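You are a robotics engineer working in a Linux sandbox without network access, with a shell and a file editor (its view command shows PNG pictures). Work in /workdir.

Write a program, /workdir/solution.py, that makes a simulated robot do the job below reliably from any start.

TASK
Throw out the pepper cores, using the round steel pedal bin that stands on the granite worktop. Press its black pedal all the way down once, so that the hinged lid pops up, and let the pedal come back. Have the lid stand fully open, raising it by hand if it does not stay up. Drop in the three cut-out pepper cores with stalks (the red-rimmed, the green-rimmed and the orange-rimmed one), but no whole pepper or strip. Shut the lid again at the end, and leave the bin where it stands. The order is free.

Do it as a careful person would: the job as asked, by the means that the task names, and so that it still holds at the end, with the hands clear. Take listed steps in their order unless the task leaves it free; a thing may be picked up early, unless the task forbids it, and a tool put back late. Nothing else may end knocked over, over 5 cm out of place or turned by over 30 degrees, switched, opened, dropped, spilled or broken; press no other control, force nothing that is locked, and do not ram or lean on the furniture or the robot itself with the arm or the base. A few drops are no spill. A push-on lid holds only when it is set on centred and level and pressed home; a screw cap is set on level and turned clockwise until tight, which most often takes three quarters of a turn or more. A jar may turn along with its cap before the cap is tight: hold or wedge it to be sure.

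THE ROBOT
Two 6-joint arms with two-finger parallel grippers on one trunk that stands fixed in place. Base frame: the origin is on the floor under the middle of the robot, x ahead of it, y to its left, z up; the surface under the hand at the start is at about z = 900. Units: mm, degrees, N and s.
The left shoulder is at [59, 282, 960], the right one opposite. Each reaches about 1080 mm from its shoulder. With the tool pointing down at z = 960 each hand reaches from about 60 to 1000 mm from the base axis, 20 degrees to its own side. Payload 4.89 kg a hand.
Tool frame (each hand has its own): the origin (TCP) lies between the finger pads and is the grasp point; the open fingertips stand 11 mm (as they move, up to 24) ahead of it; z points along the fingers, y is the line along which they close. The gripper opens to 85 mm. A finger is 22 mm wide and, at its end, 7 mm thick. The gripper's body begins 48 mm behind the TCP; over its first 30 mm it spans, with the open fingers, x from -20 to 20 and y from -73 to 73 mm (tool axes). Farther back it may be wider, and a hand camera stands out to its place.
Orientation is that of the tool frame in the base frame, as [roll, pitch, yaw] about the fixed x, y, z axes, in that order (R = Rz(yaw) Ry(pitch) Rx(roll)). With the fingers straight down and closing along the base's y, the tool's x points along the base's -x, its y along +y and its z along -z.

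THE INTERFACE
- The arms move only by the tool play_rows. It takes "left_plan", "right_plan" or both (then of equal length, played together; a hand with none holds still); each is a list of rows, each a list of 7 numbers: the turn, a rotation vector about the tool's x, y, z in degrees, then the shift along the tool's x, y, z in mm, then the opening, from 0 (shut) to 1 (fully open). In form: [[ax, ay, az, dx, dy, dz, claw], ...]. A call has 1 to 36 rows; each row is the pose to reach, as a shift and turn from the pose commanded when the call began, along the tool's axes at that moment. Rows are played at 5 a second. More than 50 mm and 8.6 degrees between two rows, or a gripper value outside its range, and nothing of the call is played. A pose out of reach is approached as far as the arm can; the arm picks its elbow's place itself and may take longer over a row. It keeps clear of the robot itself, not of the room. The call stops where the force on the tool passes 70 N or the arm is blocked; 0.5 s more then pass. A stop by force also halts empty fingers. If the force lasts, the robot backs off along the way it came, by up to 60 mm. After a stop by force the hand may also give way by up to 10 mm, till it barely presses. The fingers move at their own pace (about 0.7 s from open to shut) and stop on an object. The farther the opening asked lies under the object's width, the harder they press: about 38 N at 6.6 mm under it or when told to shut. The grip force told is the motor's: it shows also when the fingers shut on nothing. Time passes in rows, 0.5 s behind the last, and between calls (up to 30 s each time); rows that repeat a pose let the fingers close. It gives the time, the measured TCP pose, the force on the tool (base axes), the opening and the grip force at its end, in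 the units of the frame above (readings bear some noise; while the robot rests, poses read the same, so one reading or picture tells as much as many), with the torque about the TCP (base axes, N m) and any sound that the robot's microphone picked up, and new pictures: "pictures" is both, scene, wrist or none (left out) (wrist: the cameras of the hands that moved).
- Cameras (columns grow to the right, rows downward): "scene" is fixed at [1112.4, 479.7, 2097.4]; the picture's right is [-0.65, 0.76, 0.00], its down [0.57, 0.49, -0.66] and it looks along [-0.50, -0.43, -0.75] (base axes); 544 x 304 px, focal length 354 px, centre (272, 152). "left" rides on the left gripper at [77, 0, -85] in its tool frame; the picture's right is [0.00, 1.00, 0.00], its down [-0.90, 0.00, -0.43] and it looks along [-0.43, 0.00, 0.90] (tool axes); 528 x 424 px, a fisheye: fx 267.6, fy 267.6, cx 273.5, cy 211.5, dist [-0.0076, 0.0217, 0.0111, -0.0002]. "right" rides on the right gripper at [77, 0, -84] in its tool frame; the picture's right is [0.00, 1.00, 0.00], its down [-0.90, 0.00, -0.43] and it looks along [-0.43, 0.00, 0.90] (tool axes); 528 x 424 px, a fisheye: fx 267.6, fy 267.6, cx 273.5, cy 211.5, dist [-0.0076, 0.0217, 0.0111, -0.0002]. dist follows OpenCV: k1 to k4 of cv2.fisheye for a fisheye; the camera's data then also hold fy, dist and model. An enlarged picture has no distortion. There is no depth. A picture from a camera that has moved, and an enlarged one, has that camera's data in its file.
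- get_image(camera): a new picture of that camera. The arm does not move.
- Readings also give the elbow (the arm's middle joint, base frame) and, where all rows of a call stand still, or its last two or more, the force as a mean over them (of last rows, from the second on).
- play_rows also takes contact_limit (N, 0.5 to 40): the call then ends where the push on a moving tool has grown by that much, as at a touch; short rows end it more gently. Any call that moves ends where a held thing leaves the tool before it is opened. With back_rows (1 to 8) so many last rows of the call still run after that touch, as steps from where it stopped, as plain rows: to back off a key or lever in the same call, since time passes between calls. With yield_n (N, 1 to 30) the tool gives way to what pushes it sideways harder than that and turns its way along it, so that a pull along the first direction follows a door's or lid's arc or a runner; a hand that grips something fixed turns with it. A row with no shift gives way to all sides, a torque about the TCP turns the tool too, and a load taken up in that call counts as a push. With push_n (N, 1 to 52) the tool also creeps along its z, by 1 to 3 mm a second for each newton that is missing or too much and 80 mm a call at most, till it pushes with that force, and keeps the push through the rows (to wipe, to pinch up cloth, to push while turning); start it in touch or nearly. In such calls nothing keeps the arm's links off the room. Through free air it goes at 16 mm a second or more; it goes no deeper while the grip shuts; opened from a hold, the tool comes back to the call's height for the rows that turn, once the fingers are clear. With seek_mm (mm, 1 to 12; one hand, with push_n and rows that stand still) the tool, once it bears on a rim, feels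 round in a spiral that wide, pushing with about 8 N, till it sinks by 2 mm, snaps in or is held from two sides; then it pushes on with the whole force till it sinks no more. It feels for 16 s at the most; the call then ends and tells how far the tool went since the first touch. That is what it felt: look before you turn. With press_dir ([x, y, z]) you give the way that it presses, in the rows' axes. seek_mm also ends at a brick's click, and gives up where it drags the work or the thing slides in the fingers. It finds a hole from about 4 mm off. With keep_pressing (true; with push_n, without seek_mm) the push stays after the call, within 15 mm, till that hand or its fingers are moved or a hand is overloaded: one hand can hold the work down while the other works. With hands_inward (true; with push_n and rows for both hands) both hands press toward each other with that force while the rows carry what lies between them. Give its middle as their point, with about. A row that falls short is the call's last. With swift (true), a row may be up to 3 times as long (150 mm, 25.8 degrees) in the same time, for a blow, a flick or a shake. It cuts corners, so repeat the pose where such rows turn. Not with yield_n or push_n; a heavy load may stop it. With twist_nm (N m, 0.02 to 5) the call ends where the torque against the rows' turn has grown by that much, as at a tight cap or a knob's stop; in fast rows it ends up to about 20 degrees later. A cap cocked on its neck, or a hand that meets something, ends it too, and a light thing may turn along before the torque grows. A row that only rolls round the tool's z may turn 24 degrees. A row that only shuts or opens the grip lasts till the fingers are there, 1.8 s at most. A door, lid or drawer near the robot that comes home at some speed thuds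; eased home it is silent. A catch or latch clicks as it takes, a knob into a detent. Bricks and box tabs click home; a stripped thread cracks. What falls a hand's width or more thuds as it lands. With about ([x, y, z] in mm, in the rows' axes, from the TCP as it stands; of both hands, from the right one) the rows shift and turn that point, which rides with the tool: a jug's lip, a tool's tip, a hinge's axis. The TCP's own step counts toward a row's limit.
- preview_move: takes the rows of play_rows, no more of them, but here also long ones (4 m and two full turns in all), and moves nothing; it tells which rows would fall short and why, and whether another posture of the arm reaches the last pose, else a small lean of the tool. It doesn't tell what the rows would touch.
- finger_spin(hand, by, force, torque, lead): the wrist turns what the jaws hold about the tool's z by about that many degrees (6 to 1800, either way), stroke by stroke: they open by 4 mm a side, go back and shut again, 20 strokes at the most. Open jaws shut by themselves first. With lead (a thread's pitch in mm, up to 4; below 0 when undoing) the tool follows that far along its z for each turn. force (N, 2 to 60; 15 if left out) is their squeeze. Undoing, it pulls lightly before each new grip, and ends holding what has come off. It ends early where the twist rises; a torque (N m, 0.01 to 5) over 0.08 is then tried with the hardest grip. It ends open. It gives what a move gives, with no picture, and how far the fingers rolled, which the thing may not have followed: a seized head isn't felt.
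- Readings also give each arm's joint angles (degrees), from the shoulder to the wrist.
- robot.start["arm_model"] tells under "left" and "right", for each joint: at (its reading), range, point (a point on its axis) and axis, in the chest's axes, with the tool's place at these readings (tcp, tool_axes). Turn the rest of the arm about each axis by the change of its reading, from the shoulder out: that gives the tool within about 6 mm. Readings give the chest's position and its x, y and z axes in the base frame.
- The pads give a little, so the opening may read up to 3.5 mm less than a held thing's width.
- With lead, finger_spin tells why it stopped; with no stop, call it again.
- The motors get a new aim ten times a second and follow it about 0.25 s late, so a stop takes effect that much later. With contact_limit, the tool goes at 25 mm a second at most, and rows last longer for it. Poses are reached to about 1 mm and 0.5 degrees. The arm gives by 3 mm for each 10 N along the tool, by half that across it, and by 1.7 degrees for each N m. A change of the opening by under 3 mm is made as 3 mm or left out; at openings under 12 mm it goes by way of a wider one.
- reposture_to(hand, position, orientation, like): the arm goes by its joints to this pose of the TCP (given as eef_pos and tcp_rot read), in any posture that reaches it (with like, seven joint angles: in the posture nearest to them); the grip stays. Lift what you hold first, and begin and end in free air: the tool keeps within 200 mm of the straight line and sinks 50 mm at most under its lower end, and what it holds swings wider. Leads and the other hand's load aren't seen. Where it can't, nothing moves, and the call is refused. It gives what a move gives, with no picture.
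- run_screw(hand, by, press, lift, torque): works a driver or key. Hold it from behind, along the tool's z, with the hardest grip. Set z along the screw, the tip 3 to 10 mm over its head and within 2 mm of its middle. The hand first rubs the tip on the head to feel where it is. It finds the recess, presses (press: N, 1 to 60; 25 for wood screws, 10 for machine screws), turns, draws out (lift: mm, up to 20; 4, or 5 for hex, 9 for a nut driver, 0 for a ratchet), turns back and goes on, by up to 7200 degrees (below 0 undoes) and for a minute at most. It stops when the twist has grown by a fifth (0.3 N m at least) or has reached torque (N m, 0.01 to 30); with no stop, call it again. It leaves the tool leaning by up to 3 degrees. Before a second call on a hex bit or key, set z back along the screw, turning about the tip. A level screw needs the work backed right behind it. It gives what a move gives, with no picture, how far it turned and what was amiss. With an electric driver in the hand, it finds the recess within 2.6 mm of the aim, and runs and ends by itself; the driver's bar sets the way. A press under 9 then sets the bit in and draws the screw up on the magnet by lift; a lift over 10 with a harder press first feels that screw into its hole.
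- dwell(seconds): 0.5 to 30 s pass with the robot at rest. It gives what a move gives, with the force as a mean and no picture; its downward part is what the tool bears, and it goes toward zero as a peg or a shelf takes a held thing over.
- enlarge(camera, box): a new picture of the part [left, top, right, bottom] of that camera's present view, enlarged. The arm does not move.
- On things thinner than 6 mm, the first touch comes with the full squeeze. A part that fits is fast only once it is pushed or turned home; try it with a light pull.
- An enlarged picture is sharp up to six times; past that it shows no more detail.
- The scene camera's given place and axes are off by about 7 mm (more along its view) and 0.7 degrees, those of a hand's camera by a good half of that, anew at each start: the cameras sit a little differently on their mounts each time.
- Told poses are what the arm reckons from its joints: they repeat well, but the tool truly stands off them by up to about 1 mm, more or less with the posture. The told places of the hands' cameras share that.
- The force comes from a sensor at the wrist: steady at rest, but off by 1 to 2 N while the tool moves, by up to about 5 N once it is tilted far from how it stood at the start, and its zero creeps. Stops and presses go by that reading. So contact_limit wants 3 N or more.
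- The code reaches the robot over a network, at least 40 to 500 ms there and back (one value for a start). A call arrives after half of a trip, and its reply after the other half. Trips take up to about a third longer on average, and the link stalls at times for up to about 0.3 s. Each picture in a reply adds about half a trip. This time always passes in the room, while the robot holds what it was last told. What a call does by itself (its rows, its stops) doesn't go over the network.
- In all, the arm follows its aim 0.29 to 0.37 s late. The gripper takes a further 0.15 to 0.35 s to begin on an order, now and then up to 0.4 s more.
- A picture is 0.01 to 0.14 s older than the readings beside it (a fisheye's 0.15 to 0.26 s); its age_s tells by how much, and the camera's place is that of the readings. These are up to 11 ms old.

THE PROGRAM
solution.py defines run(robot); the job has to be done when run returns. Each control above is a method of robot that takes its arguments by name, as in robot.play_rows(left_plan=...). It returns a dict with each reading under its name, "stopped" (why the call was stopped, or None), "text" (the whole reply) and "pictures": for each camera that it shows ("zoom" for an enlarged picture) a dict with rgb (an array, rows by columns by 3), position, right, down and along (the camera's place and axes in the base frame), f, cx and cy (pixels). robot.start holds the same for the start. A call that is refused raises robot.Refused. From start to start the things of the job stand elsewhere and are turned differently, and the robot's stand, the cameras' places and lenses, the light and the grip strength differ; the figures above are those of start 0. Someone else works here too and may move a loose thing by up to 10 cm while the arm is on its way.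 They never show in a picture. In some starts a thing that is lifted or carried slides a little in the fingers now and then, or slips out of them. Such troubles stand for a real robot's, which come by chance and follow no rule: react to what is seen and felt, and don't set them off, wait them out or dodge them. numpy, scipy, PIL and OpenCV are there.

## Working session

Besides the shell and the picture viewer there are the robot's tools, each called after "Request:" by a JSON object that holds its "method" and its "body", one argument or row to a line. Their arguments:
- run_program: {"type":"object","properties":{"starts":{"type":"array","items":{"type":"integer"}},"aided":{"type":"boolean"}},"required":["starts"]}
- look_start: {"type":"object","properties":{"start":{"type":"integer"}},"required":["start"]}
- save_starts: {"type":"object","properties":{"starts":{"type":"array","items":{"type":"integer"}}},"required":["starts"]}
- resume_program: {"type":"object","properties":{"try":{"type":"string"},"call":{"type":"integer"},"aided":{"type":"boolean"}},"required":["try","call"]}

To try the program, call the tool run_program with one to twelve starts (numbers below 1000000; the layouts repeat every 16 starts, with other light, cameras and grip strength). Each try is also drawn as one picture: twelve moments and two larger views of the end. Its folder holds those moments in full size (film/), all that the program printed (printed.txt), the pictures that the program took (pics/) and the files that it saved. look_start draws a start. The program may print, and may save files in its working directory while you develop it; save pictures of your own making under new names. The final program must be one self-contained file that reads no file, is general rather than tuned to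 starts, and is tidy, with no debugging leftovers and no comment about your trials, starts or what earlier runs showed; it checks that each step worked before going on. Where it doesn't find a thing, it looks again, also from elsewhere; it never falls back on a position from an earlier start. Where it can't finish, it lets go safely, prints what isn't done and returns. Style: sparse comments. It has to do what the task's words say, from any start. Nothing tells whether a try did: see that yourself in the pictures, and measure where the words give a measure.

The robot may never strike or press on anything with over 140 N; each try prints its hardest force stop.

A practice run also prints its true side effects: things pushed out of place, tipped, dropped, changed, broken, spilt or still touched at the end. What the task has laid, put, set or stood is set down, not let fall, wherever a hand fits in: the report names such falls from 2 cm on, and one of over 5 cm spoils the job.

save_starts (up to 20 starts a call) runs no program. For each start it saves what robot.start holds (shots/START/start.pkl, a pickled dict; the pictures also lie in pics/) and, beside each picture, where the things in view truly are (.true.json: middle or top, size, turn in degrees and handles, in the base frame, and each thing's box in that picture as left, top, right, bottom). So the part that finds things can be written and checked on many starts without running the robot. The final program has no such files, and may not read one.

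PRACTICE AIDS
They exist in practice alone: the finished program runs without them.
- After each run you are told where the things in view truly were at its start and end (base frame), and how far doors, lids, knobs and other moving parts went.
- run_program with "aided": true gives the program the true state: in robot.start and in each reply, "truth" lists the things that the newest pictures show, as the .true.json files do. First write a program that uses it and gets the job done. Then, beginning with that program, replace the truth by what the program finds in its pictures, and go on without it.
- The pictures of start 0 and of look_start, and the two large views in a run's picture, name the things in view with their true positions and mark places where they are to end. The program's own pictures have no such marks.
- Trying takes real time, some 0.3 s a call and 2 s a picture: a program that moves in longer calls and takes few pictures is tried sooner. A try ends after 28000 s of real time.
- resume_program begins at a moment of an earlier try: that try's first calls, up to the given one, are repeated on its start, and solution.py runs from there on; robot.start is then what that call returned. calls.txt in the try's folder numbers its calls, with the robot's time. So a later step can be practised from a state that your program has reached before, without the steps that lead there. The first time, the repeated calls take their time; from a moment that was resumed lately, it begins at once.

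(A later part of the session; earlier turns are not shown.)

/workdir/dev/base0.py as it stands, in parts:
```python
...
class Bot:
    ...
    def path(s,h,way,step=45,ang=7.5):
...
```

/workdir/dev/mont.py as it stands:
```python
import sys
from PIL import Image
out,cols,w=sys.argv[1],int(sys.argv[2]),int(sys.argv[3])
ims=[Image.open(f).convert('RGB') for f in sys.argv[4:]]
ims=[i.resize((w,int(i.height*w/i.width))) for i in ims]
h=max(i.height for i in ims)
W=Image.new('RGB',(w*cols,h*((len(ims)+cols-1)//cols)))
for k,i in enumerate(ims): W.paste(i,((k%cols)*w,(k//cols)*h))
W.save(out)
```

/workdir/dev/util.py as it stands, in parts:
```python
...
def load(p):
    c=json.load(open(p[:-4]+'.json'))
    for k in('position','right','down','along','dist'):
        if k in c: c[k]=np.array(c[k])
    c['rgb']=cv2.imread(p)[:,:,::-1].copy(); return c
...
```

View /tmp/m.png

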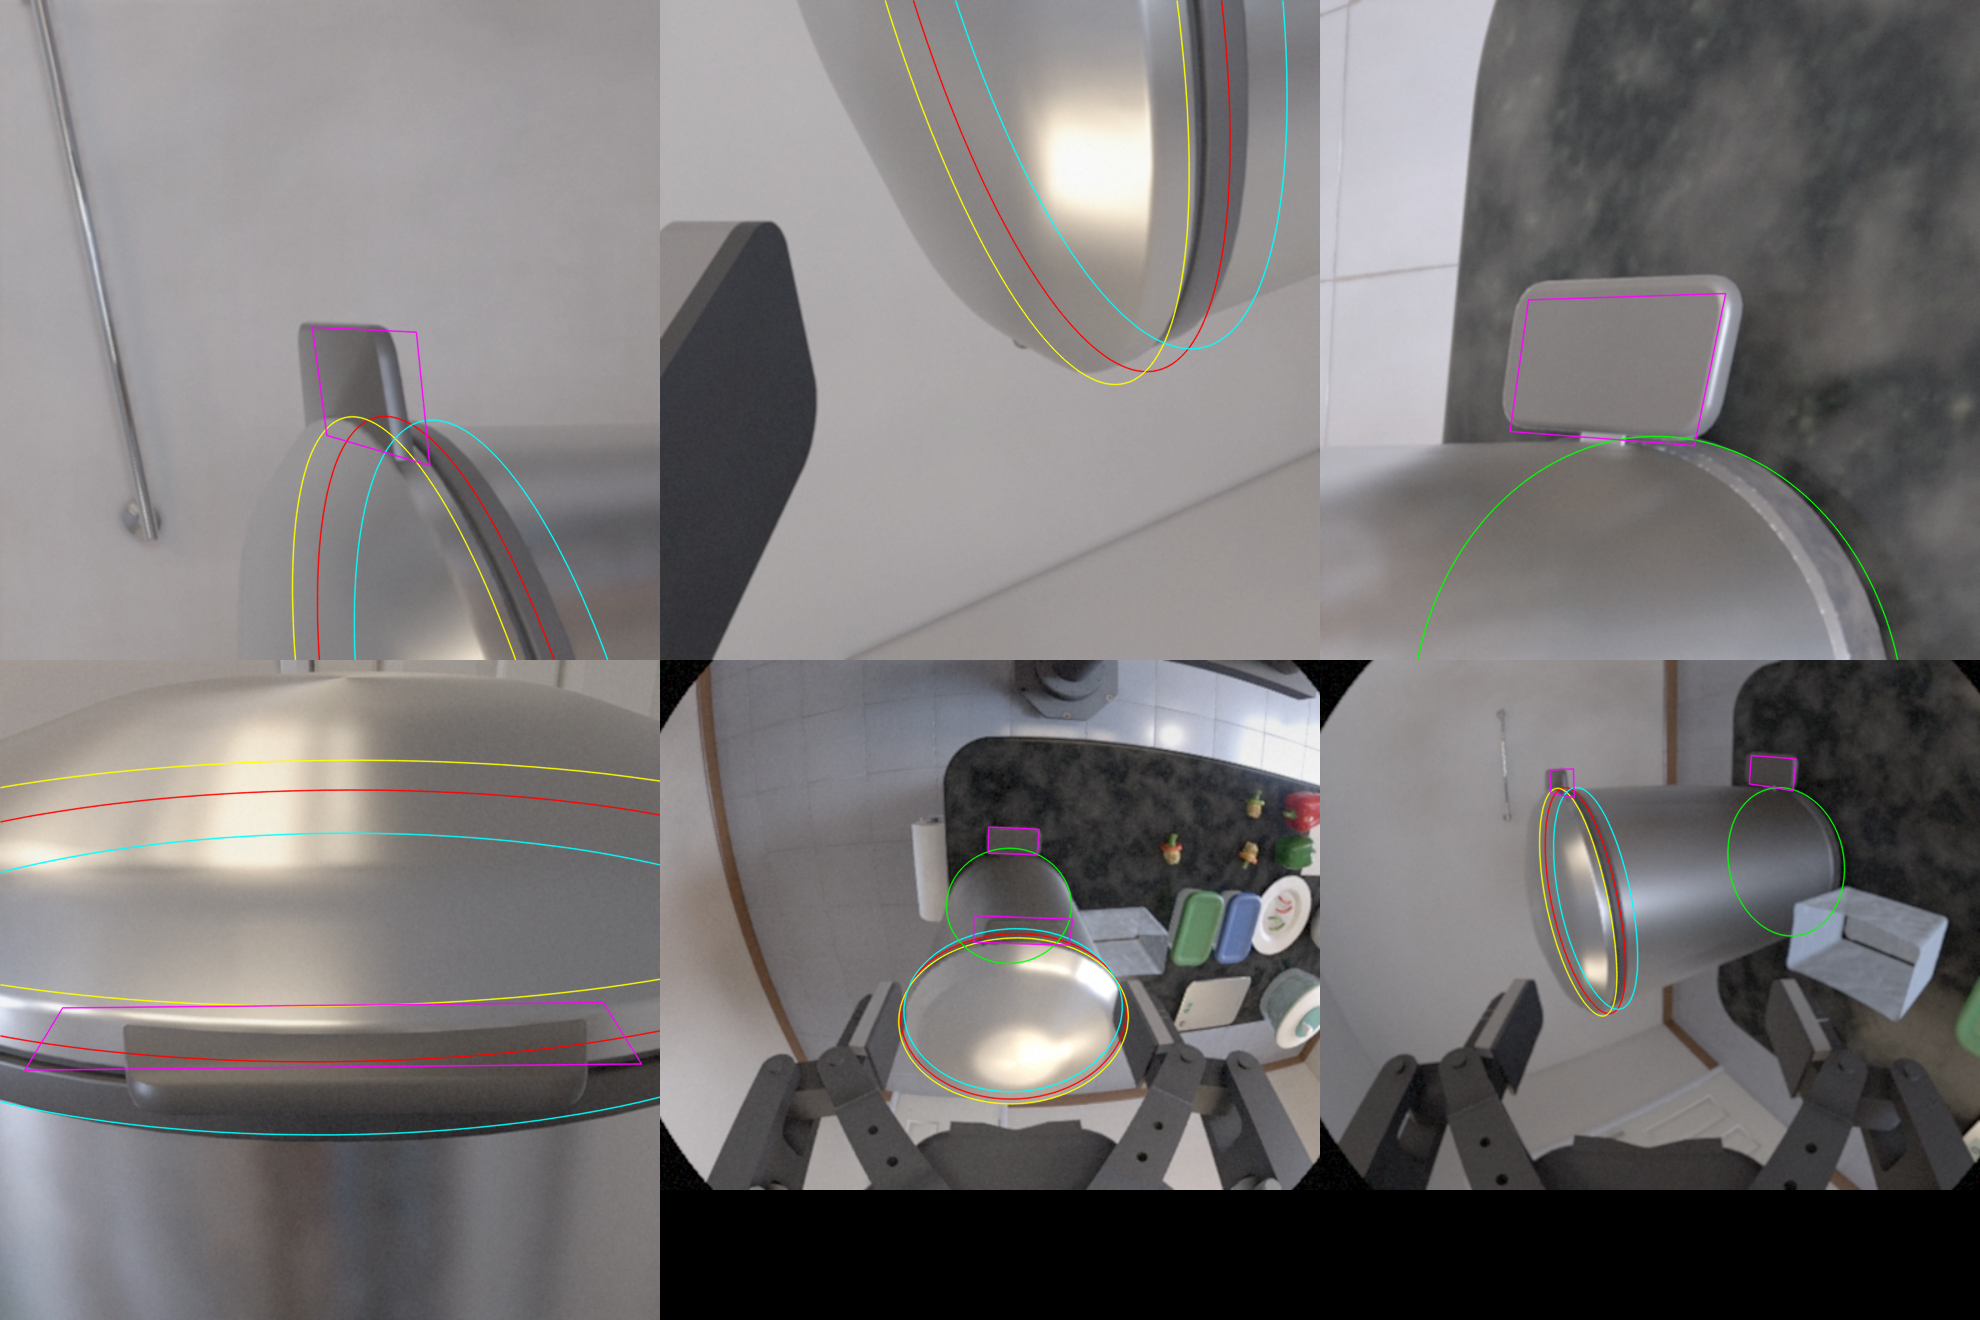

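```bash
mkdir -p /workdir/src && cd /workdir && cat > src/a_geom.py <<'E'
"""Throws the three pepper cores into the pedal bin. Units: mm, degrees, N."""
from dataclasses import dataclass, replace
from itertools import product

import cv2
import numpy as np
from scipy import ndimage
from scipy.spatial.transform import Rotation

X, Y, Z = np.eye(3)
HANDS = ("left", "right")
FULL_GAP = 85.0

# Heights are above the worktop; the bin's x axis points at its pedal.
WORKTOP = 900.0
CLUTTER = 175.0
BIN_RADIUS, BIN_HEIGHT = 125.0, 345.0
HINGE = np.array([-126.0, 0.0, 349.0])
LID_OPEN = 94.0
PEDAL_TOP, PEDAL_TRAVEL = 44.0, 26.0
CORE_HEIGHT = 17.0


class Failed(Exception):
    pass


def unit(v):
    v = np.asarray(v, float)
    return v / np.linalg.norm(v, axis=-1, keepdims=True)


def heading(degrees):
    a = np.radians(degrees)
    return np.stack([np.cos(a), np.sin(a), np.zeros_like(a)], -1)


def turn(axis, degrees):
    return Rotation.from_rotvec(np.asarray(axis, float) * np.radians(degrees)).as_matrix()


def tool_axes(z, x_hint):
    z = unit(z)
    x = unit(x_hint - z * np.dot(x_hint, z))
    return np.column_stack([x, np.cross(z, x), z])


def leaning(azimuth, tilt, x_azimuth):
    """Tool pointing down, its back leant toward azimuth, its camera side toward x_azimuth."""
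    return turn(heading(azimuth + 90.0), tilt) @ tool_axes(-Z, heading(x_azimuth))


def straight(a, b, step=10.0, angle=3.0):
    """Poses from a to b, both included."""
    (p, R), (q, Q) = a, b
    twist = Rotation.from_matrix(R.T @ Q).as_rotvec()
    n = int(np.ceil(max(np.linalg.norm(q - p) / step, np.degrees(np.linalg.norm(twist)) / angle, 1)))
    s = np.linspace(0, 1, n + 1)[:, None]
    return p + s * (q - p), R @ Rotation.from_rotvec(s * twist).as_matrix()


def through(poses, **steps):
    legs = [straight(a, b, **steps) for a, b in zip(poses, poses[1:])]
    return tuple(np.concatenate([legs[0][k][:1]] + [leg[k][1:] for leg in legs]) for k in (0, 1))


def fingertip(gap):
    return 24.0 - 13.0 * (gap / FULL_GAP) ** 2


def hand_spheres(gap):
    """Rows of x, y, z, radius in the tool frame; the first eight are the fingers."""
    tip, half = fingertip(gap), gap / 2
    rows = [(x, s * (half + 3.5), tip - z, 7) for s in (-1, 1) for x in (-5, 5) for z in (6, 22)]
    for s in (-1, 1):
        rows += [(0, s * (half + 8), tip - 40, 15), (0, s * (half + 15), tip - 55, 17),
                 (0, s * (32 + half * 0.6), -66 + gap * 0.03, 18), (0, s * (48 + half * 0.25), -84, 18),
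                 (0, s * 20, -72, 25)]
    rows += [(0, 0, -115, 42), (-38, 0, -101, 25), (52, 0, -113, 16), (79, 0, -98, 25)]
    return np.array(rows, float)


class Arm:
    """Kinematics of one arm in its start posture; the right arm mirrors the left."""

    def __init__(self, name, start):
        model = start["arm_model"][name]
        self.side = 1.0 if name == "left" else -1.0
        self.mirror = np.array([1.0, self.side, 1.0])
        point = np.array(model["point"]) * self.mirror
        self.base = point[0] + np.array(start["chest position"]) * self.mirror
        first = np.array(model["axis"][1]) * self.mirror
        across = (point - point[0]) @ first
        self.shoulder_offset, self.elbow_offset, self.wrist_offset = across[1], across[3], across[5]
        self.upper = np.linalg.norm(np.cross(point[3] - point[1], first))
        self.fore = np.linalg.norm(point[4] - point[3])
        last = np.array(model["axis"][6]) * self.mirror
        self.neck = np.linalg.norm(np.cross(point[6] - point[5], last))
        self.tool = abs((np.array(model["tcp"]) * self.mirror - point[5]) @ last)
        limits = np.delete(np.array(model["range"], float), 2, 0) + [5, -5]
        limits[2] = max(limits[2, 0], 14), limits[2, 1]
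        limits[4] = 16, 164
        self.low, self.high = limits.T

    def chain(self, q):
        """Joint places and axes of the left-hand version, for rows of joint angles."""
        q = np.radians(np.atleast_2d(q))
        c, s = (lambda a: np.cos(a)[:, None]), (lambda a: np.sin(a)[:, None])
        out = heading(-np.degrees(q[:, 0]))
        left = np.cross(Z, out)
        pitch = q[:, 1] + q[:, 2] - q[:, 3]
        upper = self.upper * (s(q[:, 1]) * out + c(q[:, 1]) * Z)
        fore = self.fore * (s(q[:, 1] + q[:, 2]) * out + c(q[:, 1] + q[:, 2]) * Z)
        neck = c(pitch) * out - s(pitch) * Z
        z = -s(q[:, 4]) * (s(pitch) * out + c(pitch) * Z) - c(q[:, 4]) * left
        x = -c(q[:, 5]) * neck + s(q[:, 5]) * np.cross(z, neck)
        wrist = self.base + upper + fore + self.wrist_offset * left
        tcp = wrist + self.neck * neck + self.tool * z
        return left, upper, fore, neck, wrist, tcp, np.stack([x, np.cross(z, x), z], -1)

    def forward(self, q):
        *_, tcp, R = self.chain(q)
        return tcp * self.mirror, R * np.outer(self.mirror, self.mirror)

    def inverse(self, p, R):
        """Joint angles, NaN where the pose is out of reach."""
        p = np.reshape(p, (-1, 3)) * self.mirror
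        R = np.reshape(R, (-1, 3, 3)) * np.outer(self.mirror, self.mirror)
        x, z = R[:, :, 0], R[:, :, 2]
        w = p - self.tool * z - self.base

        def dot(a, b):
            return np.sum(a * b, -1)

        with np.errstate(invalid="ignore"):
            swing = np.arctan2(w[:, 1], w[:, 0]) - np.arcsin(self.wrist_offset / np.hypot(w[:, 0], w[:, 1]))
            out = heading(np.degrees(swing))
            bend = np.arccos(-dot(z, np.cross(Z, out)))
            pitch = np.arctan2(-dot(z, out), -z[:, 2])
            neck = np.cos(pitch)[:, None] * out - np.sin(pitch)[:, None] * Z
            w = w - self.neck * neck
            r, h = dot(w, out), w[:, 2]
            elbow = np.arccos((r * r + h * h - self.upper ** 2 - self.fore ** 2) / (2 * self.upper * self.fore))
            lift = np.arctan2(r, h) - np.arctan2(self.fore * np.sin(elbow), self.upper + self.fore * np.cos(elbow))
            roll = np.arctan2(dot(x, np.cross(z, neck)), -dot(x, neck))
            q = np.degrees(np.stack([-swing, lift, elbow, lift + elbow - pitch, bend, roll], -1))
            q[:, 3] = (q[:, 3] + 76) % 360 - 76
        q[~np.all((q >= self.low) & (q <= self.high), 1)] = np.nan
        return q

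    def spheres(self, q, gap):
        """Centres, radii and link numbers (upper arm 0, forearm 1, wrist 2, hand 3, fingers 4)."""
        left, upper, fore, neck, wrist, tcp, R = self.chain(q)
        shoulder = self.base + self.shoulder_offset * left
        elbow = self.base + upper + self.elbow_offset * left
        head, z = wrist + self.neck * neck, R[:, :, 2]
        links = [(shoulder + upper * k, 60, 0) for k in (0.3, 0.47, 0.65, 0.82, 1.0)]
        links += [(elbow - 65 * left, 62, 0), (elbow, 62, 0)]
        links += [(elbow + fore * k, 48, 1) for k in (0.17, 0.33, 0.48, 0.62, 0.75, 0.88)]
        links += [(wrist + left * k, 48, 2) for k in (140, 100, 55)]
        links += [(wrist + neck * k, 48, 2) for k in (-18, 20, 60)]
        links += [(head + z * k, r, 2) for k, r in ((-18, 48), (20, 46), (55, 44), (90, 44))]
        hand = hand_spheres(gap)
        centres = np.concatenate([np.stack([k[0] for k in links], 1),
                                  tcp[:, None] + hand[:, :3] @ R.transpose(0, 2, 1)], 1)
        radii = np.r_[[k[1] for k in links], hand[:, 3]]
        number = np.r_[[k[2] for k in links], [4] * 8, [3] * (len(hand) - 8)]
        return centres * self.mirror, radii, number


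def outside(*overshoots):
    """Distance to a solid, from how far a point lies beyond it along each of its axes."""
    d = np.stack(np.broadcast_arrays(*overshoots))
    return np.linalg.norm(np.maximum(d, 0), axis=0) + np.minimum(d.max(0), 0)


@dataclass(frozen=True)
class Bin:
    x: float
    y: float
    yaw: float = 0.0
    lid: float = 0.0

    @property
    def frame(self):
        return np.array([self.x, self.y, WORKTOP]), turn(Z, self.yaw)

    @property
    def lid_frame(self):
        """At the hinge, x toward the tab, z out of the lid's top."""
        p, R = self.frame
        return p + R @ HINGE, R @ turn(-Y, self.lid)

    def place(self, local):
        p, R = self.frame
        return p + np.asarray(local, float) @ R.T

    def body_distance(self, points, hollow=False):
        p, R = self.frame
        x, y, z = np.moveaxis((points - p) @ R, -1, 0)
        r = np.hypot(x, y)
        wall = outside(abs(r - BIN_RADIUS + 7) - 7 if hollow else r - BIN_RADIUS, z - BIN_HEIGHT)
        return np.minimum(wall, outside(abs(x - 150) - 25, abs(y) - 45, z - PEDAL_TOP))

    def lid_distance(self, points):
        p, R = self.lid_frame
        x, y, z = np.moveaxis((points - p) @ R, -1, 0)
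        r = np.hypot(x + HINGE[0], y)
        dome = 32 - 22 * np.minimum(r / BIN_RADIUS, 1) ** 2
        return np.minimum(outside(r - BIN_RADIUS, np.maximum(z - dome, -3 - z)),
                          outside(abs(x - 260) - 14, abs(y) - 35, abs(z - 2) - 3))
E
cat > dev/lay.py <<'E'
import json,pickle,numpy as np
def layout(s,root='/workdir/shots'):
    th={}
    for c in ['scene','left','right']:
        for t in json.load(open(f'{root}/{s}/pics/000_{c}.true.json'))['things']: th[t['name']]=t
    return th
def binpose(th):
    ped=th['pedal']; f=np.array(ped['handles'][0])-np.array(th['pedal bin lid']['pivot']); f[2]=0; f/=np.linalg.norm(f)
    c=(np.array(ped['pivot'])+96*f+np.array(th['pedal bin lid']['pivot'])+126*f+np.array(ped['centre'])-149*f+np.array(th['pedal bin lid']['centre'])-.6*f)/4
    return c[0],c[1],np.degrees(np.arctan2(f[1],f[0]))
def start(s): return pickle.load(open(f'/workdir/shots/{s}/start.pkl','rb'))
E
cat > /tmp/a.py <<'E'
import sys; sys.path[:0]=['/workdir/dev','/workdir/src']
from a_geom import *; from lay import *
np.set_printoptions(precision=1,suppress=True,linewidth=200)
st=start(1); A={h:Arm(h,st) for h in HANDS}
a=A['right']; print(vars(a))
print(a.inverse(np.array([589.8,-259.5,941.6]),Rotation.from_euler('xyz',[179.9,29.4,177.7],degrees=True).as_matrix()),[4.2, 8.0, 127.1, 164.3, 93.1, 5.7])
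print(a.forward([4.2, 8.0, 127.1, 164.3, 93.1, 5.7])[0])
for s in range(16):
    b=Bin(*binpose(layout(s)),lid=94); p,R=b.lid_frame
    line=f'{s} {b.x:.0f} {b.y:.0f} {b.yaw:.0f}: '
    for gam in (0,15,30,45,60):
        best=(0,)
        for h,side,psi in product(HANDS,(1,-1),range(0,111,10)):
            zz=-X*np.cos(np.radians(psi))-side*Y*np.sin(np.radians(psi)); xx=X*np.sin(np.radians(psi))-side*Y*np.cos(np.radians(psi))
            z=zz*np.cos(np.radians(gam))+Z*np.sin(np.radians(gam)); T=tool_axes(z,xx)
            q=A[h].inverse(p+R@(np.array([269,0,2])-20*z),R@T)[0]
            if np.isfinite(q[0]) and q[2]>best[0]: best=(int(q[2]),h[0],side,psi,int(q[4]))
        line+=f' g{gam}:{best}'
    print(line)
E
python3 /tmp/a.py
```

```text
{'side': -1.0, 'mirror': array([ 1., -1.,  1.]), 'base': array([ 60.1, 420.1, 959.7]), 'shoulder_offset': np.float64(138.01209), 'elbow_offset': np.float64(6.965049999999988), 'wrist_offset': np.float64(134.02361000000002), 'upper': np.float64(424.96977208153066), 'fore': np.float64(391.9320349244241), 'neck': np.float64(100.08476167567967), 'tool': np.float64(242.02086000000003), 'low': array([-165.,  -90.,   14.,  -61.,   16., -170.]), 'high': array([165., 107., 159., 268., 164., 170.])}
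[[ 39.5   6.  127.3 156.1 109.   37.9]] [4.2, 8.0, 127.1, 164.3, 93.1, 5.7]
[[ 610.5 -527.2  940.8]]
0 716 186 137:  g0:(0,) g15:(0,) g30:(35, 'l', 1, 110, 128) g45:(51, 'l', 1, 110, 109) g60:(57, 'l', 1, 110, 88)
1 747 -266 178:  g0:(0,) g15:(0,) g30:(0,) g45:(41, 'r', 1, 110, 60) g60:(51, 'r', 1, 110, 80)
2 779 190 -179:  g0:(0,) g15:(0,) g30:(0,) g45:(20, 'l', -1, 110, 42) g60:(38, 'l', -1, 110, 60)
3 828 -76 109:  g0:(0,) g15:(0,) g30:(27, 'r', 1, 70, 134) g45:(25, 'r', 1, 80, 154) g60:(0,)
4 823 -86 -106:  g0:(0,) g15:(0,) g30:(16, 'r', -1, 110, 118) g45:(26, 'r', -1, 110, 99) g60:(17, 'r', -1, 110, 80)
5 794 -213 122:  g0:(54, 'r', 1, 110, 69) g15:(0,) g30:(0,) g45:(0,) g60:(0,)
6 618 -232 146:  g0:(64, 'r', 1, 110, 43) g15:(78, 'r', 1, 110, 62) g30:(85, 'r', 1, 110, 84) g45:(87, 'r', 1, 110, 108) g60:(83, 'r', 1, 110, 130)
7 730 -264 154:  g0:(0,) g15:(40, 'r', 1, 110, 49) g30:(57, 'r', 1, 110, 68) g45:(64, 'r', 1, 110, 89) g60:(64, 'r', 1, 110, 110)
8 754 213 -152:  g0:(0,) g15:(30, 'l', -1, 100, 28) g30:(50, 'l', -1, 110, 50) g45:(58, 'l', -1, 110, 69) g60:(57, 'l', -1, 110, 89)
9 602 -200 -155:  g0:(33, 'l', -1, 100, 44) g15:(45, 'l', -1, 110, 67) g30:(47, 'l', -1, 110, 87) g45:(56, 'r', -1, 80, 161) g60:(70, 'r', -1, 110, 143)
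10 711 -109 -131:  g0:(50, 'l', -1, 110, 64) g15:(52, 'l', -1, 110, 85) g30:(0,) g45:(42, 'r', -1, 110, 133) g60:(51, 'r', -1, 110, 114)
11 613 -5 -117:  g0:(87, 'l', -1, 110, 72) g15:(0,) g30:(33, 'r', -1, 100, 153) g45:(53, 'r', -1, 110, 132) g60:(59, 'r', -1, 110, 113)
12 605 -186 173:  g0:(29, 'r', 1, 80, 17) g15:(52, 'r', 1, 110, 39) g30:(69, 'r', 1, 110, 57) g45:(77, 'r', 1, 110, 78) g60:(80, 'r', 1, 110, 100)
13 722 -131 123:  g0:(0,) g15:(0,) g30:(0,) g45:(0,) g60:(54, 'r', 1, 90, 158)
14 555 -392 87:  g0:(0,) g15:(97, 'r', 1, 80, 129) g30:(102, 'r', 1, 110, 154) g45:(77, 'r', 1, 70, 162) g60:(51, 'r', 1, 70, 163)
15 717 278 -170:  g0:(0,) g15:(0,) g30:(35, 'l', -1, 80, 23) g45:(54, 'l', -1, 110, 43) g60:(62, 'l', -1, 110, 61)
```

```bash
cd /workdir; sed -i 's/first = np.array(model\["axis"\]\[1\]) \* self.mirror/first = np.array(model["axis"][1]) * self.mirror * self.side/' src/a_geom.py; python3 /tmp/a.py
```

```text
{'side': -1.0, 'mirror': array([ 1., -1.,  1.]), 'base': array([ 60.1, 420.1, 959.7]), 'shoulder_offset': np.float64(-138.01209), 'elbow_offset': np.float64(-6.965049999999988), 'wrist_offset': np.float64(-134.02361000000002), 'upper': np.float64(424.96977208153066), 'fore': np.float64(391.9320349244241), 'neck': np.float64(100.08476167567967), 'tool': np.float64(242.02086000000003), 'low': array([-165.,  -90.,   14.,  -61.,   16., -170.]), 'high': array([165., 107., 159., 268., 164., 170.])}
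[[  4.3   7.8 127.2 164.3  93.1   5.7]] [4.2, 8.0, 127.1, 164.3, 93.1, 5.7]
[[ 590.9 -259.9  940.8]]
0 716 186 137:  g0:(27, 'r', 1, 110, 64) g15:(33, 'r', 1, 110, 84) g30:(35, 'l', 1, 110, 128) g45:(51, 'l', 1, 110, 109) g60:(57, 'l', 1, 110, 88)
1 747 -266 178:  g0:(0,) g15:(0,) g30:(0,) g45:(37, 'r', 1, 110, 37) g60:(51, 'r', 1, 110, 54)
2 779 190 -179:  g0:(0,) g15:(0,) g30:(0,) g45:(20, 'l', -1, 110, 42) g60:(38, 'l', -1, 110, 60)
3 828 -76 109:  g0:(56, 'r', 1, 110, 73) g15:(0,) g30:(0,) g45:(0,) g60:(0,)
4 823 -86 -106:  g0:(0,) g15:(0,) g30:(19, 'r', -1, 110, 97) g45:(26, 'r', -1, 110, 77) g60:(16, 'r', -1, 110, 57)
5 794 -213 122:  g0:(52, 'r', 1, 100, 41) g15:(61, 'r', 1, 110, 65) g30:(63, 'r', 1, 110, 85) g45:(57, 'r', 1, 110, 106) g60:(44, 'r', 1, 110, 127)
6 618 -232 146:  g0:(48, 'r', 1, 110, 22) g15:(73, 'r', 1, 110, 34) g30:(84, 'r', 1, 110, 51) g45:(87, 'r', 1, 110, 72) g60:(83, 'r', 1, 110, 95)
7 730 -264 154:  g0:(0,) g15:(35, 'r', 1, 80, 21) g30:(54, 'r', 1, 110, 43) g45:(63, 'r', 1, 110, 61) g60:(64, 'r', 1, 110, 82)
8 754 213 -152:  g0:(0,) g15:(30, 'l', -1, 100, 28) g30:(50, 'l', -1, 110, 50) g45:(58, 'l', -1, 110, 69) g60:(57, 'l', -1, 110, 89)
9 602 -200 -155:  g0:(33, 'l', -1, 100, 44) g15:(45, 'l', -1, 110, 67) g30:(47, 'l', -1, 110, 87) g45:(61, 'r', -1, 110, 133) g60:(71, 'r', -1, 110, 113)
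10 711 -109 -131:  g0:(50, 'l', -1, 110, 64) g15:(52, 'l', -1, 110, 85) g30:(22, 'r', -1, 110, 128) g45:(44, 'r', -1, 110, 109) g60:(51, 'r', -1, 110, 89)
11 613 -5 -117:  g0:(87, 'l', -1, 110, 72) g15:(0,) g30:(40, 'r', -1, 110, 126) g45:(54, 'r', -1, 110, 107) g60:(59, 'r', -1, 110, 86)
12 605 -186 173:  g0:(0,) g15:(30, 'r', 1, 70, 21) g30:(64, 'r', 1, 100, 25) g45:(76, 'r', 1, 110, 47) g60:(79, 'r', 1, 110, 67)
13 722 -131 123:  g0:(68, 'r', 1, 110, 50) g15:(74, 'r', 1, 110, 70) g30:(73, 'r', 1, 110, 92) g45:(66, 'r', 1, 110, 114) g60:(53, 'r', 1, 110, 134)
14 555 -392 87:  g0:(110, 'r', 1, 110, 44) g15:(112, 'r', 1, 110, 71) g30:(108, 'r', 1, 110, 102) g45:(0,) g60:(22, 'r', -1, 0, 145)
15 717 278 -170:  g0:(0,) g15:(0,) g30:(35, 'l', -1, 80, 23) g45:(54, 'l', -1, 110, 43) g60:(62, 'l', -1, 110, 61)
```

```bash
cd /workdir && cat > src/c_motion.py <<'E'


class Mover:
    """Plans joint paths clear of the room and plays them."""

    MARGIN = 25.0
    WEIGHTS = np.array([1.0, 1.0, 0.7, 0.45, 0.45, 0.2])

    def __init__(self, robot):
        self.robot = robot
        self.state = dict(robot.start)
        self.arms = {hand: Arm(hand, robot.start) for hand in HANDS}
        self.gap = {hand: FULL_GAP for hand in HANDS}
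        self.aim = {hand: self.pose(hand) for hand in HANDS}
        self.bin = None
        self.random = np.random.default_rng(0)

    def pose(self, hand):
        R = Rotation.from_euler("xyz", self.state[hand + "_tcp_rot"], degrees=True).as_matrix()
        return np.array(self.state[hand + "_eef_pos"], float), R

    def joints(self, hand):
        q = self.arms[hand].inverse(*self.pose(hand))[0]
        return q if np.isfinite(q[0]) else np.delete(np.array(self.state[hand + "_joint angles"], float), 2)

    def force(self, hand):
        return np.array(self.state[hand + "_force"], float)

    def width(self, hand):
        return self.state[hand + "_width"]

    def clearance(self, hand, q, gap=None, bins=None, low=False, hollow=False, exempt=(), alone=False):
        """Least distance to the room and the robot for each row of joint angles, -inf if unreachable.

        With low the hand may go down among the things on the worktop; the links in exempt may touch the bin.
        """
        q = np.atleast_2d(q)
        result = np.full(len(q), -np.inf)
        ok = np.isfinite(q[:, 0])
        if not ok.any():
            return result
        arm = self.arms[hand]
        c, r, link = arm.spheres(q[ok], self.gap[hand] if gap is None else gap)
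        floor = np.where(link >= 2, WORKTOP - 30 if low else WORKTOP + CLUTTER, WORKTOP + CLUTTER)
        floor = np.where(c[..., 0] > 230, floor, WORKTOP - 80)
        mast = outside(np.hypot(c[..., 0], c[..., 1]) - np.where(c[..., 2] > 1500, 130, 50), c[..., 2] - 1800)
        least = np.minimum(c[..., 2] - floor + self.MARGIN, mast) - r
        least = np.minimum(least, np.where(link >= 2, c[..., 0] - 130, np.inf))
        for b in [self.bin] if bins is None else bins:
            if b is not None:
                d = np.minimum(b.body_distance(c, hollow), b.lid_distance(c)) - r
                least = np.minimum(least, np.where(np.isin(link, exempt), np.inf, d))
        least = least.min(1)

        def apart(a, ra, b, rb):
            return (np.linalg.norm(a[:, :, None] - b[:, None], axis=-1) - ra[:, None] - rb).min((1, 2))

        big = (r > 20) & (link >= 2)
        big[:17] = False
        own = apart(c[:, big], r[big], c[:, :10], r[:10])
        camera = apart(c[:, -1:], r[-1:], c[:, 10:15], r[10:15])
        least = np.minimum(least, np.minimum(own, camera + 10))
        if not alone:
            other = HANDS[hand == "left"]
            oc, orad, _ = self.arms[other].spheres(self.joints(other), self.gap[other])
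            near = np.linalg.norm(oc[0][:, None] - c[:, ::4].reshape(-1, 3)[::3], axis=-1).min(1) < 400
            near &= orad > 14
            if near.any():
                least = np.minimum(least, apart(c[:, r > 14], r[r > 14], oc[:, near], orad[near]) - 25)
        result[ok] = least
        return result

    def track(self, hand, poses):
        """Joint angles along the poses, or None if the arm cannot follow them smoothly."""
        q = self.arms[hand].inverse(*poses)
        if np.isnan(q).any() or (len(q) > 1 and np.abs(np.diff(q, axis=0)).max() > 25):
            return None
        return q

    def cost(self, a, b):
        return np.linalg.norm((a - b) * self.WEIGHTS, axis=-1)

    def route(self, hand, goal, **room):
        """Joint path from here to the goal pose, or None."""
        arm = self.arms[hand]
        a, b = self.joints(hand), arm.inverse(*goal)[0]
        ends = self.clearance(hand, [a, b], **room)
        if ends[1] < 5:
            return None

        def leg(u, v):
            return np.linspace(u, v, int(self.cost(u, v) / 1.2) + 2)

        def free(q):
            slack = [end - 3 + 1.5 * self.cost(q, at) for end, at in zip(ends, (a, b))]
            need = np.minimum(self.MARGIN, np.minimum(*slack))
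            return all(np.all(self.clearance(hand, q[k], **room) >= need[k]) for k in (np.s_[::7], np.s_[:]))

        line = self.track(hand, straight(self.pose(hand), goal))
        if line is not None and free(line):
            return line
        if free(leg(a, b)):
            return leg(a, b)
        for spread in (15, 30, 50):
            via = a + (b - a) * self.random.random((500, 1)) + self.random.normal(0, spread, (500, 6))
            via = np.clip(via, arm.low + 3, arm.high - 3)
            via = via[self.clearance(hand, via, **room) > self.MARGIN + 5]
            firsts, lasts = [], []
            for v in via[np.argsort(self.cost(a, via) + self.cost(via, b))][:80]:
                first, last = free(leg(a, v)), free(leg(v, b))
                if first and last:
                    return np.vstack([leg(a, v), leg(v, b)[1:]])
                firsts += [v] * first
                lasts += [v] * last
            pairs = sorted(product(firsts, lasts), key=lambda p: self.cost(a, p[0]) + self.cost(*p) + self.cost(p[1], b))
            for u, v in pairs[:80]:
                if free(leg(u, v)):
                    return np.vstack([leg(a, u), leg(u, v)[1:], leg(v, b)[1:]])
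        return None

    def rows(self, hand, poses, gaps):
        p, R = self.aim[hand]
        turns = Rotation.from_matrix(R.T @ poses[1]).as_rotvec(degrees=True)
        return np.column_stack([turns, (poses[0] - p) @ R, np.clip(gaps / FULL_GAP, 0, 1)]).tolist()

    def play(self, hand, poses, gap=None, **options):
        """Plays one row for each pose; returns why it was stopped, or None."""
        gaps = np.broadcast_to(self.gap[hand] if gap is None else gap, len(poses[0])).astype(float)
        for k in range(0, len(gaps), 36):
            part = np.s_[k:k + 36]
            plan = self.rows(hand, (poses[0][part], poses[1][part]), gaps[part])
            reply = self.robot.play_rows(**{hand + "_plan": plan}, **options)
            self.state.update(reply)
            self.gap[hand] = gaps[part][-1]
            pressing = not reply["stopped"] and np.linalg.norm(self.force(hand)) > 6
            self.aim[hand] = (poses[0][part][-1], poses[1][part][-1]) if pressing else self.pose(hand)
            if reply["stopped"]:
                return reply["stopped"]
        return None

    def follow(self, hand, poses, speed=200.0, gap=None, **options):
        """Follows closely spaced poses at about that speed, easing in and out."""
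        p, R = poses
        gaps = np.broadcast_to(self.gap[hand] if gap is None else gap, len(p))
        rotations = Rotation.from_matrix(R)
        twists = (rotations[:-1].inv() * rotations[1:]).as_rotvec()
        swings = np.nan_to_num(np.abs(np.diff(self.arms[hand].inverse(p, R), axis=0)).max(1))
        rows = np.maximum.reduce([np.linalg.norm(np.diff(p, axis=0), axis=1) * 5 / speed,
                                  np.degrees(np.linalg.norm(twists, axis=1)) / 7.0, swings / 9.0]) + 1e-6
        done = np.r_[0, np.cumsum(rows)]
        pace = np.r_[0.4, 0.75, np.ones(max(int(np.ceil(done[-1] - 2.3)), 0)), 0.75, 0.4]
        at = np.interp(np.cumsum(pace) / pace.sum() * done[-1], done, np.arange(len(p)))
        k = np.minimum(at.astype(int), len(p) - 2)
        s = (at - k)[:, None]
        picked = p[k] + s * (p[k + 1] - p[k]), R[k] @ Rotation.from_rotvec(twists[k] * s).as_matrix()
        return self.play(hand, picked, gaps[k + 1], **options)

    def line(self, hand, goal, speed=200.0, gap=None, **options):
        return self.follow(hand, straight(self.aim[hand], goal), speed, gap, **options)

    def set_gap(self, hand, gap, rows=3):
        p, R = self.aim[hand]
        return self.play(hand, (np.tile(p, (rows, 1)), np.tile(R, (rows, 1, 1))), gap)

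    def arrived(self, hand, goal, within=6.0):
        return np.linalg.norm(self.pose(hand)[0] - goal[0]) < within

    def travel(self, hand, goal, gap=None, **room):
        """Goes to the pose by a free path; False if there is none or the hand did not get there."""
        widest = max(self.gap[hand], gap or 0)
        path = self.route(hand, goal, gap=widest, **room)
        if path is None and self.park(HANDS[hand == "left"]):
            path = self.route(hand, goal, gap=widest, **room)
        if path is None:
            return False
        return self.follow(hand, self.arms[hand].forward(path), gap=gap) is None and self.arrived(hand, goal, 12)

    def park(self, hand):
        """Draws the arm back to its own side, high up."""
        side = self.arms[hand].side
        for x, y in ((340, 520), (260, 620), (340, 300)):
            goal = np.array([x, side * y, WORKTOP + 480]), leaning(180 + side * 20, 20, 180 + side * 20)
            if self.arrived(hand, goal, 30):
                return False
            path = self.route(hand, goal)
            if path is not None:
                return self.follow(hand, self.arms[hand].forward(path)) is None
        return False
E
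cat > src/b_vision.py <<'E'
E
cat > dev/devkit.py <<'E'


def _truth(o, name):
    for x in o['truth']:
        if x['name'] == name:
            return x


def _true_bin(o):
    ped, lid = _truth(o, 'pedal'), _truth(o, 'pedal bin lid')
    f = unit((np.array(ped['handles'][0]) - lid['pivot']) * [1, 1, 0])
    c = (np.array(ped['pivot']) + 96 * f + lid['pivot'] + 126 * f + ped['centre'] - 149 * f + lid['centre'] - .6 * f) / 4
    return Bin(c[0], c[1], np.degrees(np.arctan2(f[1], f[0])))


def _say(m, h, tag=''):
    o = m.state
    print(tag, 't', o['time_s'], o[h + '_eef_pos'], 'F', o[h + '_force'], 'w', o[h + '_width'], o['stopped'] or '',
          [l for l in o['text'].split('\n') if not l.startswith(('left', 'right', 'chest', 'time'))] or '')
E
cat > dev/x1.py <<'E'


def run(robot):
    m = Mover(robot)
    b = _true_bin(robot.start)
    for h in HANDS:
        p, R = m.pose(h)
        s = m.arms[h].side
        m.follow(h, through([(p, R), (p + [-40, 0, 90], R), (np.array([400, s * 282, 1470.]), leaning(180, 25, 180))]))
        _say(m, h)
    for h in HANDS:
        robot.get_image(camera=h)
    robot.get_image(camera='scene')
    m.bin = b
    h = 'left' if b.y > 0 else 'right'
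    arm = m.arms[h]
    c = b.place([0, 0, 270])
    back = np.degrees(np.arctan2(*(arm.base * arm.mirror - c)[1::-1]))
    for az, el, dist, roll in ((-30, 50, 330, 0), (30, 35, 330, 0), (0, 25, 330, 90), (0, 45, 330, -90), (0, 20, 360, 160)):
        d = heading(back + az) * np.cos(np.radians(el)) + Z * np.sin(np.radians(el))
        R = tool_axes(-d, -Z) @ turn(Z, roll)
        R = R @ turn(Y, 8)
        p = c + d * dist - R @ np.array([77, 0, -85]) + d * 60
        ok = m.travel(h, (p, R))
        _say(m, h, str(ok))
        if ok:
            robot.get_image(camera=h)
E
cat > dev/build.sh <<'E'
#!/bin/bash
cd /workdir
if [ -n "$1" ]; then cat src/*.py dev/devkit.py dev/$1 > solution.py; else cat src/*.py > solution.py; fi
python3 -m py_compile solution.py && rm -rf __pycache__
E
chmod +x dev/build.sh; dev/build.sh x1.py
```

```text
(no output)
```

Request:
{"method": "run_program", "body": {
  "starts": [0,4],
  "aided": true
}}

```text
start 0: the program ran to its end; ended at 24 s after 14 calls; force stops 0; side effects: none; picture: runs/005_start0/film.png
truly, at the start (base frame, mm): pedal middle [608.0, 288.0, 939.0], turned to -0.0 degrees (shut 0.0, open 6.0); pedal bin lid middle [716.0, 186.0, 1263.0], turned to -0.0 degrees (shut 0.0, open 94.0); red pepper core middle [865.0, -289.0, 917.0], turned -48.0 degrees; green pepper core middle [919.0, -215.0, 918.0], turned -7.0 degrees; orange pepper core middle [670.0, -85.0, 917.0], turned -89.0 degrees; lid middle [585.0, -305.0, 959.0], turned -178.0 degrees; lid middle [585.0, -185.0, 959.0], turned 178.0 degrees; food box middle [585.0, -305.0, 930.0], turned -178.0 degrees; food box middle [585.0, -185.0, 930.0], turned 178.0 degrees; pedal bin middle [717.0, 185.0, 1072.0], turned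 -133.0 degrees; kitchen scale middle [330.0, -350.0, 909.0], turned -180.0 degrees; green pepper strip middle [589.0, -478.0, 911.0], turned -98.0 degrees; green pepper strip middle [564.0, -496.0, 911.0], turned 104.0 degrees; kitchen scale tare button middle [275.0, -264.0, 919.0], slid to -0.0 (shut 0.0, open 2.0); freezer bag middle [565.0, 0.0, 957.0]; dinner plate middle [600.0, -490.0, 910.0], turned 90.0 degrees
truly, at the end (base frame, mm): pedal middle [608.0, 288.0, 939.0], turned to -0.0 degrees (shut 0.0, open 6.0); pedal bin lid middle [716.0, 186.0, 1263.0], turned to -0.0 degrees (shut 0.0, open 94.0); red pepper core middle [865.0, -289.0, 917.0], turned -48.0 degrees; green pepper core middle [919.0, -215.0, 918.0], turned -7.0 degrees; orange pepper core middle [670.0, -85.0, 917.0], turned -89.0 degrees
truly, parts that move: pedal turns from 0 (shut) to 6 (open) degrees: -0 at the start, -0 to -0 on the way, -0 at the end; pedal bin lid turns from 0 (shut) to 94 (open) degrees: -0 at the start, -0 to -0 on the way, -0 at the end; kitchen scale tare button slides from 0 (shut) to 2 (open) mm: -0 at the start, -0 to -0 on the way, -0 at the end
 t 2.5 [400.2, 281.7, 1470.3] F [-0.6, 0.7, 0.5] w 85.3  
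 t 5.0 [399.9, -282.2, 1470.2] F [0.8, 0.0, -0.6] w 85.3  
True t 7.8 [625.3, 292.9, 1438.0] F [-0.6, -0.4, 0.6] w 85.3  
True t 11.0 [514.6, 149.3, 1390.9] F [-1.0, 2.0, 0.7] w 85.3  
True t 15.4 [442.4, 214.7, 1295.0] F [-2.3, 1.1, 1.8] w 85.3  
True t 21.8 [541.9, 315.9, 1377.8] F [-1.3, 0.8, 0.7] w 85.3  
False t 23.6 [542.4, 316.5, 1378.0] F [-1.3, 1.0, 0.5] w 85.3

start 4: the program ran to its end; ended at 30 s after 15 calls; force stops 0; side effects: none; picture: runs/005_start4/film.png
truly, at the start (base frame, mm): pedal middle [783.0, -229.0, 939.0], turned to -0.0 degrees (shut 0.0, open 6.0); pedal bin lid middle [823.0, -86.0, 1263.0], turned to -0.0 degrees (shut 0.0, open 94.0); red pepper core middle [880.0, 151.0, 917.0], turned -112.0 degrees; green pepper core middle [830.0, 303.0, 918.0], turned 15.0 degrees; orange pepper core middle [719.0, 129.0, 917.0], turned -171.0 degrees; red bell pepper middle [730.0, 448.0, 936.0], turned -70.0 degrees; pedal bin middle [823.0, -85.0, 1072.0], turned -16.0 degrees
truly, at the end (base frame, mm): pedal middle [783.0, -229.0, 939.0], turned to -0.0 degrees (shut 0.0, open 6.0); pedal bin lid middle [823.0, -86.0, 1263.0], turned to -0.0 degrees (shut 0.0, open 94.0); red pepper core middle [880.0, 151.0, 917.0], turned -112.0 degrees; green pepper core middle [830.0, 303.0, 918.0], turned 15.0 degrees; orange pepper core middle [719.0, 129.0, 917.0], turned -171.0 degrees; pedal bin middle [823.0, -85.0, 1072.0], turned -16.0 degrees
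truly, parts that move: pedal turns from 0 (shut) to 6 (open) degrees: -0 at the start, -0 to -0 on the way, -0 at the end; pedal bin lid turns from 0 (shut) to 94 (open) degrees: -0 at the start, -0 to -0 on the way, -0 at the end
 t 2.5 [400.3, 282.7, 1470.1] F [0.2, 0.5, 0.9] w 85.3  
 t 5.1 [399.6, -282.5, 1470.5] F [1.1, -1.0, 0.4] w 85.3  
False t 7.3 [399.9, -282.4, 1470.3] F [1.1, -0.9, 0.5] w 85.3  
True t 10.0 [702.1, -249.8, 1391.5] F [0.4, 1.5, 2.8] w 85.3  
True t 14.5 [603.6, -251.7, 1294.4] F [1.3, 0.0, 3.5] w 85.3  
True t 21.0 [606.4, -110.9, 1378.1] F [1.4, -1.7, 1.8] w 85.3  
True t 30.2 [532.8, -237.2, 1224.1] F [1.3, -0.9, 3.5] w 85.3
```

```bash
cd /workdir/runs; python3 /workdir/dev/mont.py /tmp/m.png 4 500 $(ls 005_start0/pics/*.png | grep -v 000_ | grep -v scene) $(ls 005_start4/pics/*.png | grep -v 000_| grep -v scene); ls 005_start0/pics/
```

```text
000_left.json
000_left.png
000_right.json
000_right.png
000_scene.json
000_scene.png
003_left.json
003_left.png
005_right.json
005_right.png
006_scene.json
006_scene.png
008_left.json
008_left.png
011_left.json
011_left.png
013_left.json
013_left.png
016_left.json
016_left.png
```

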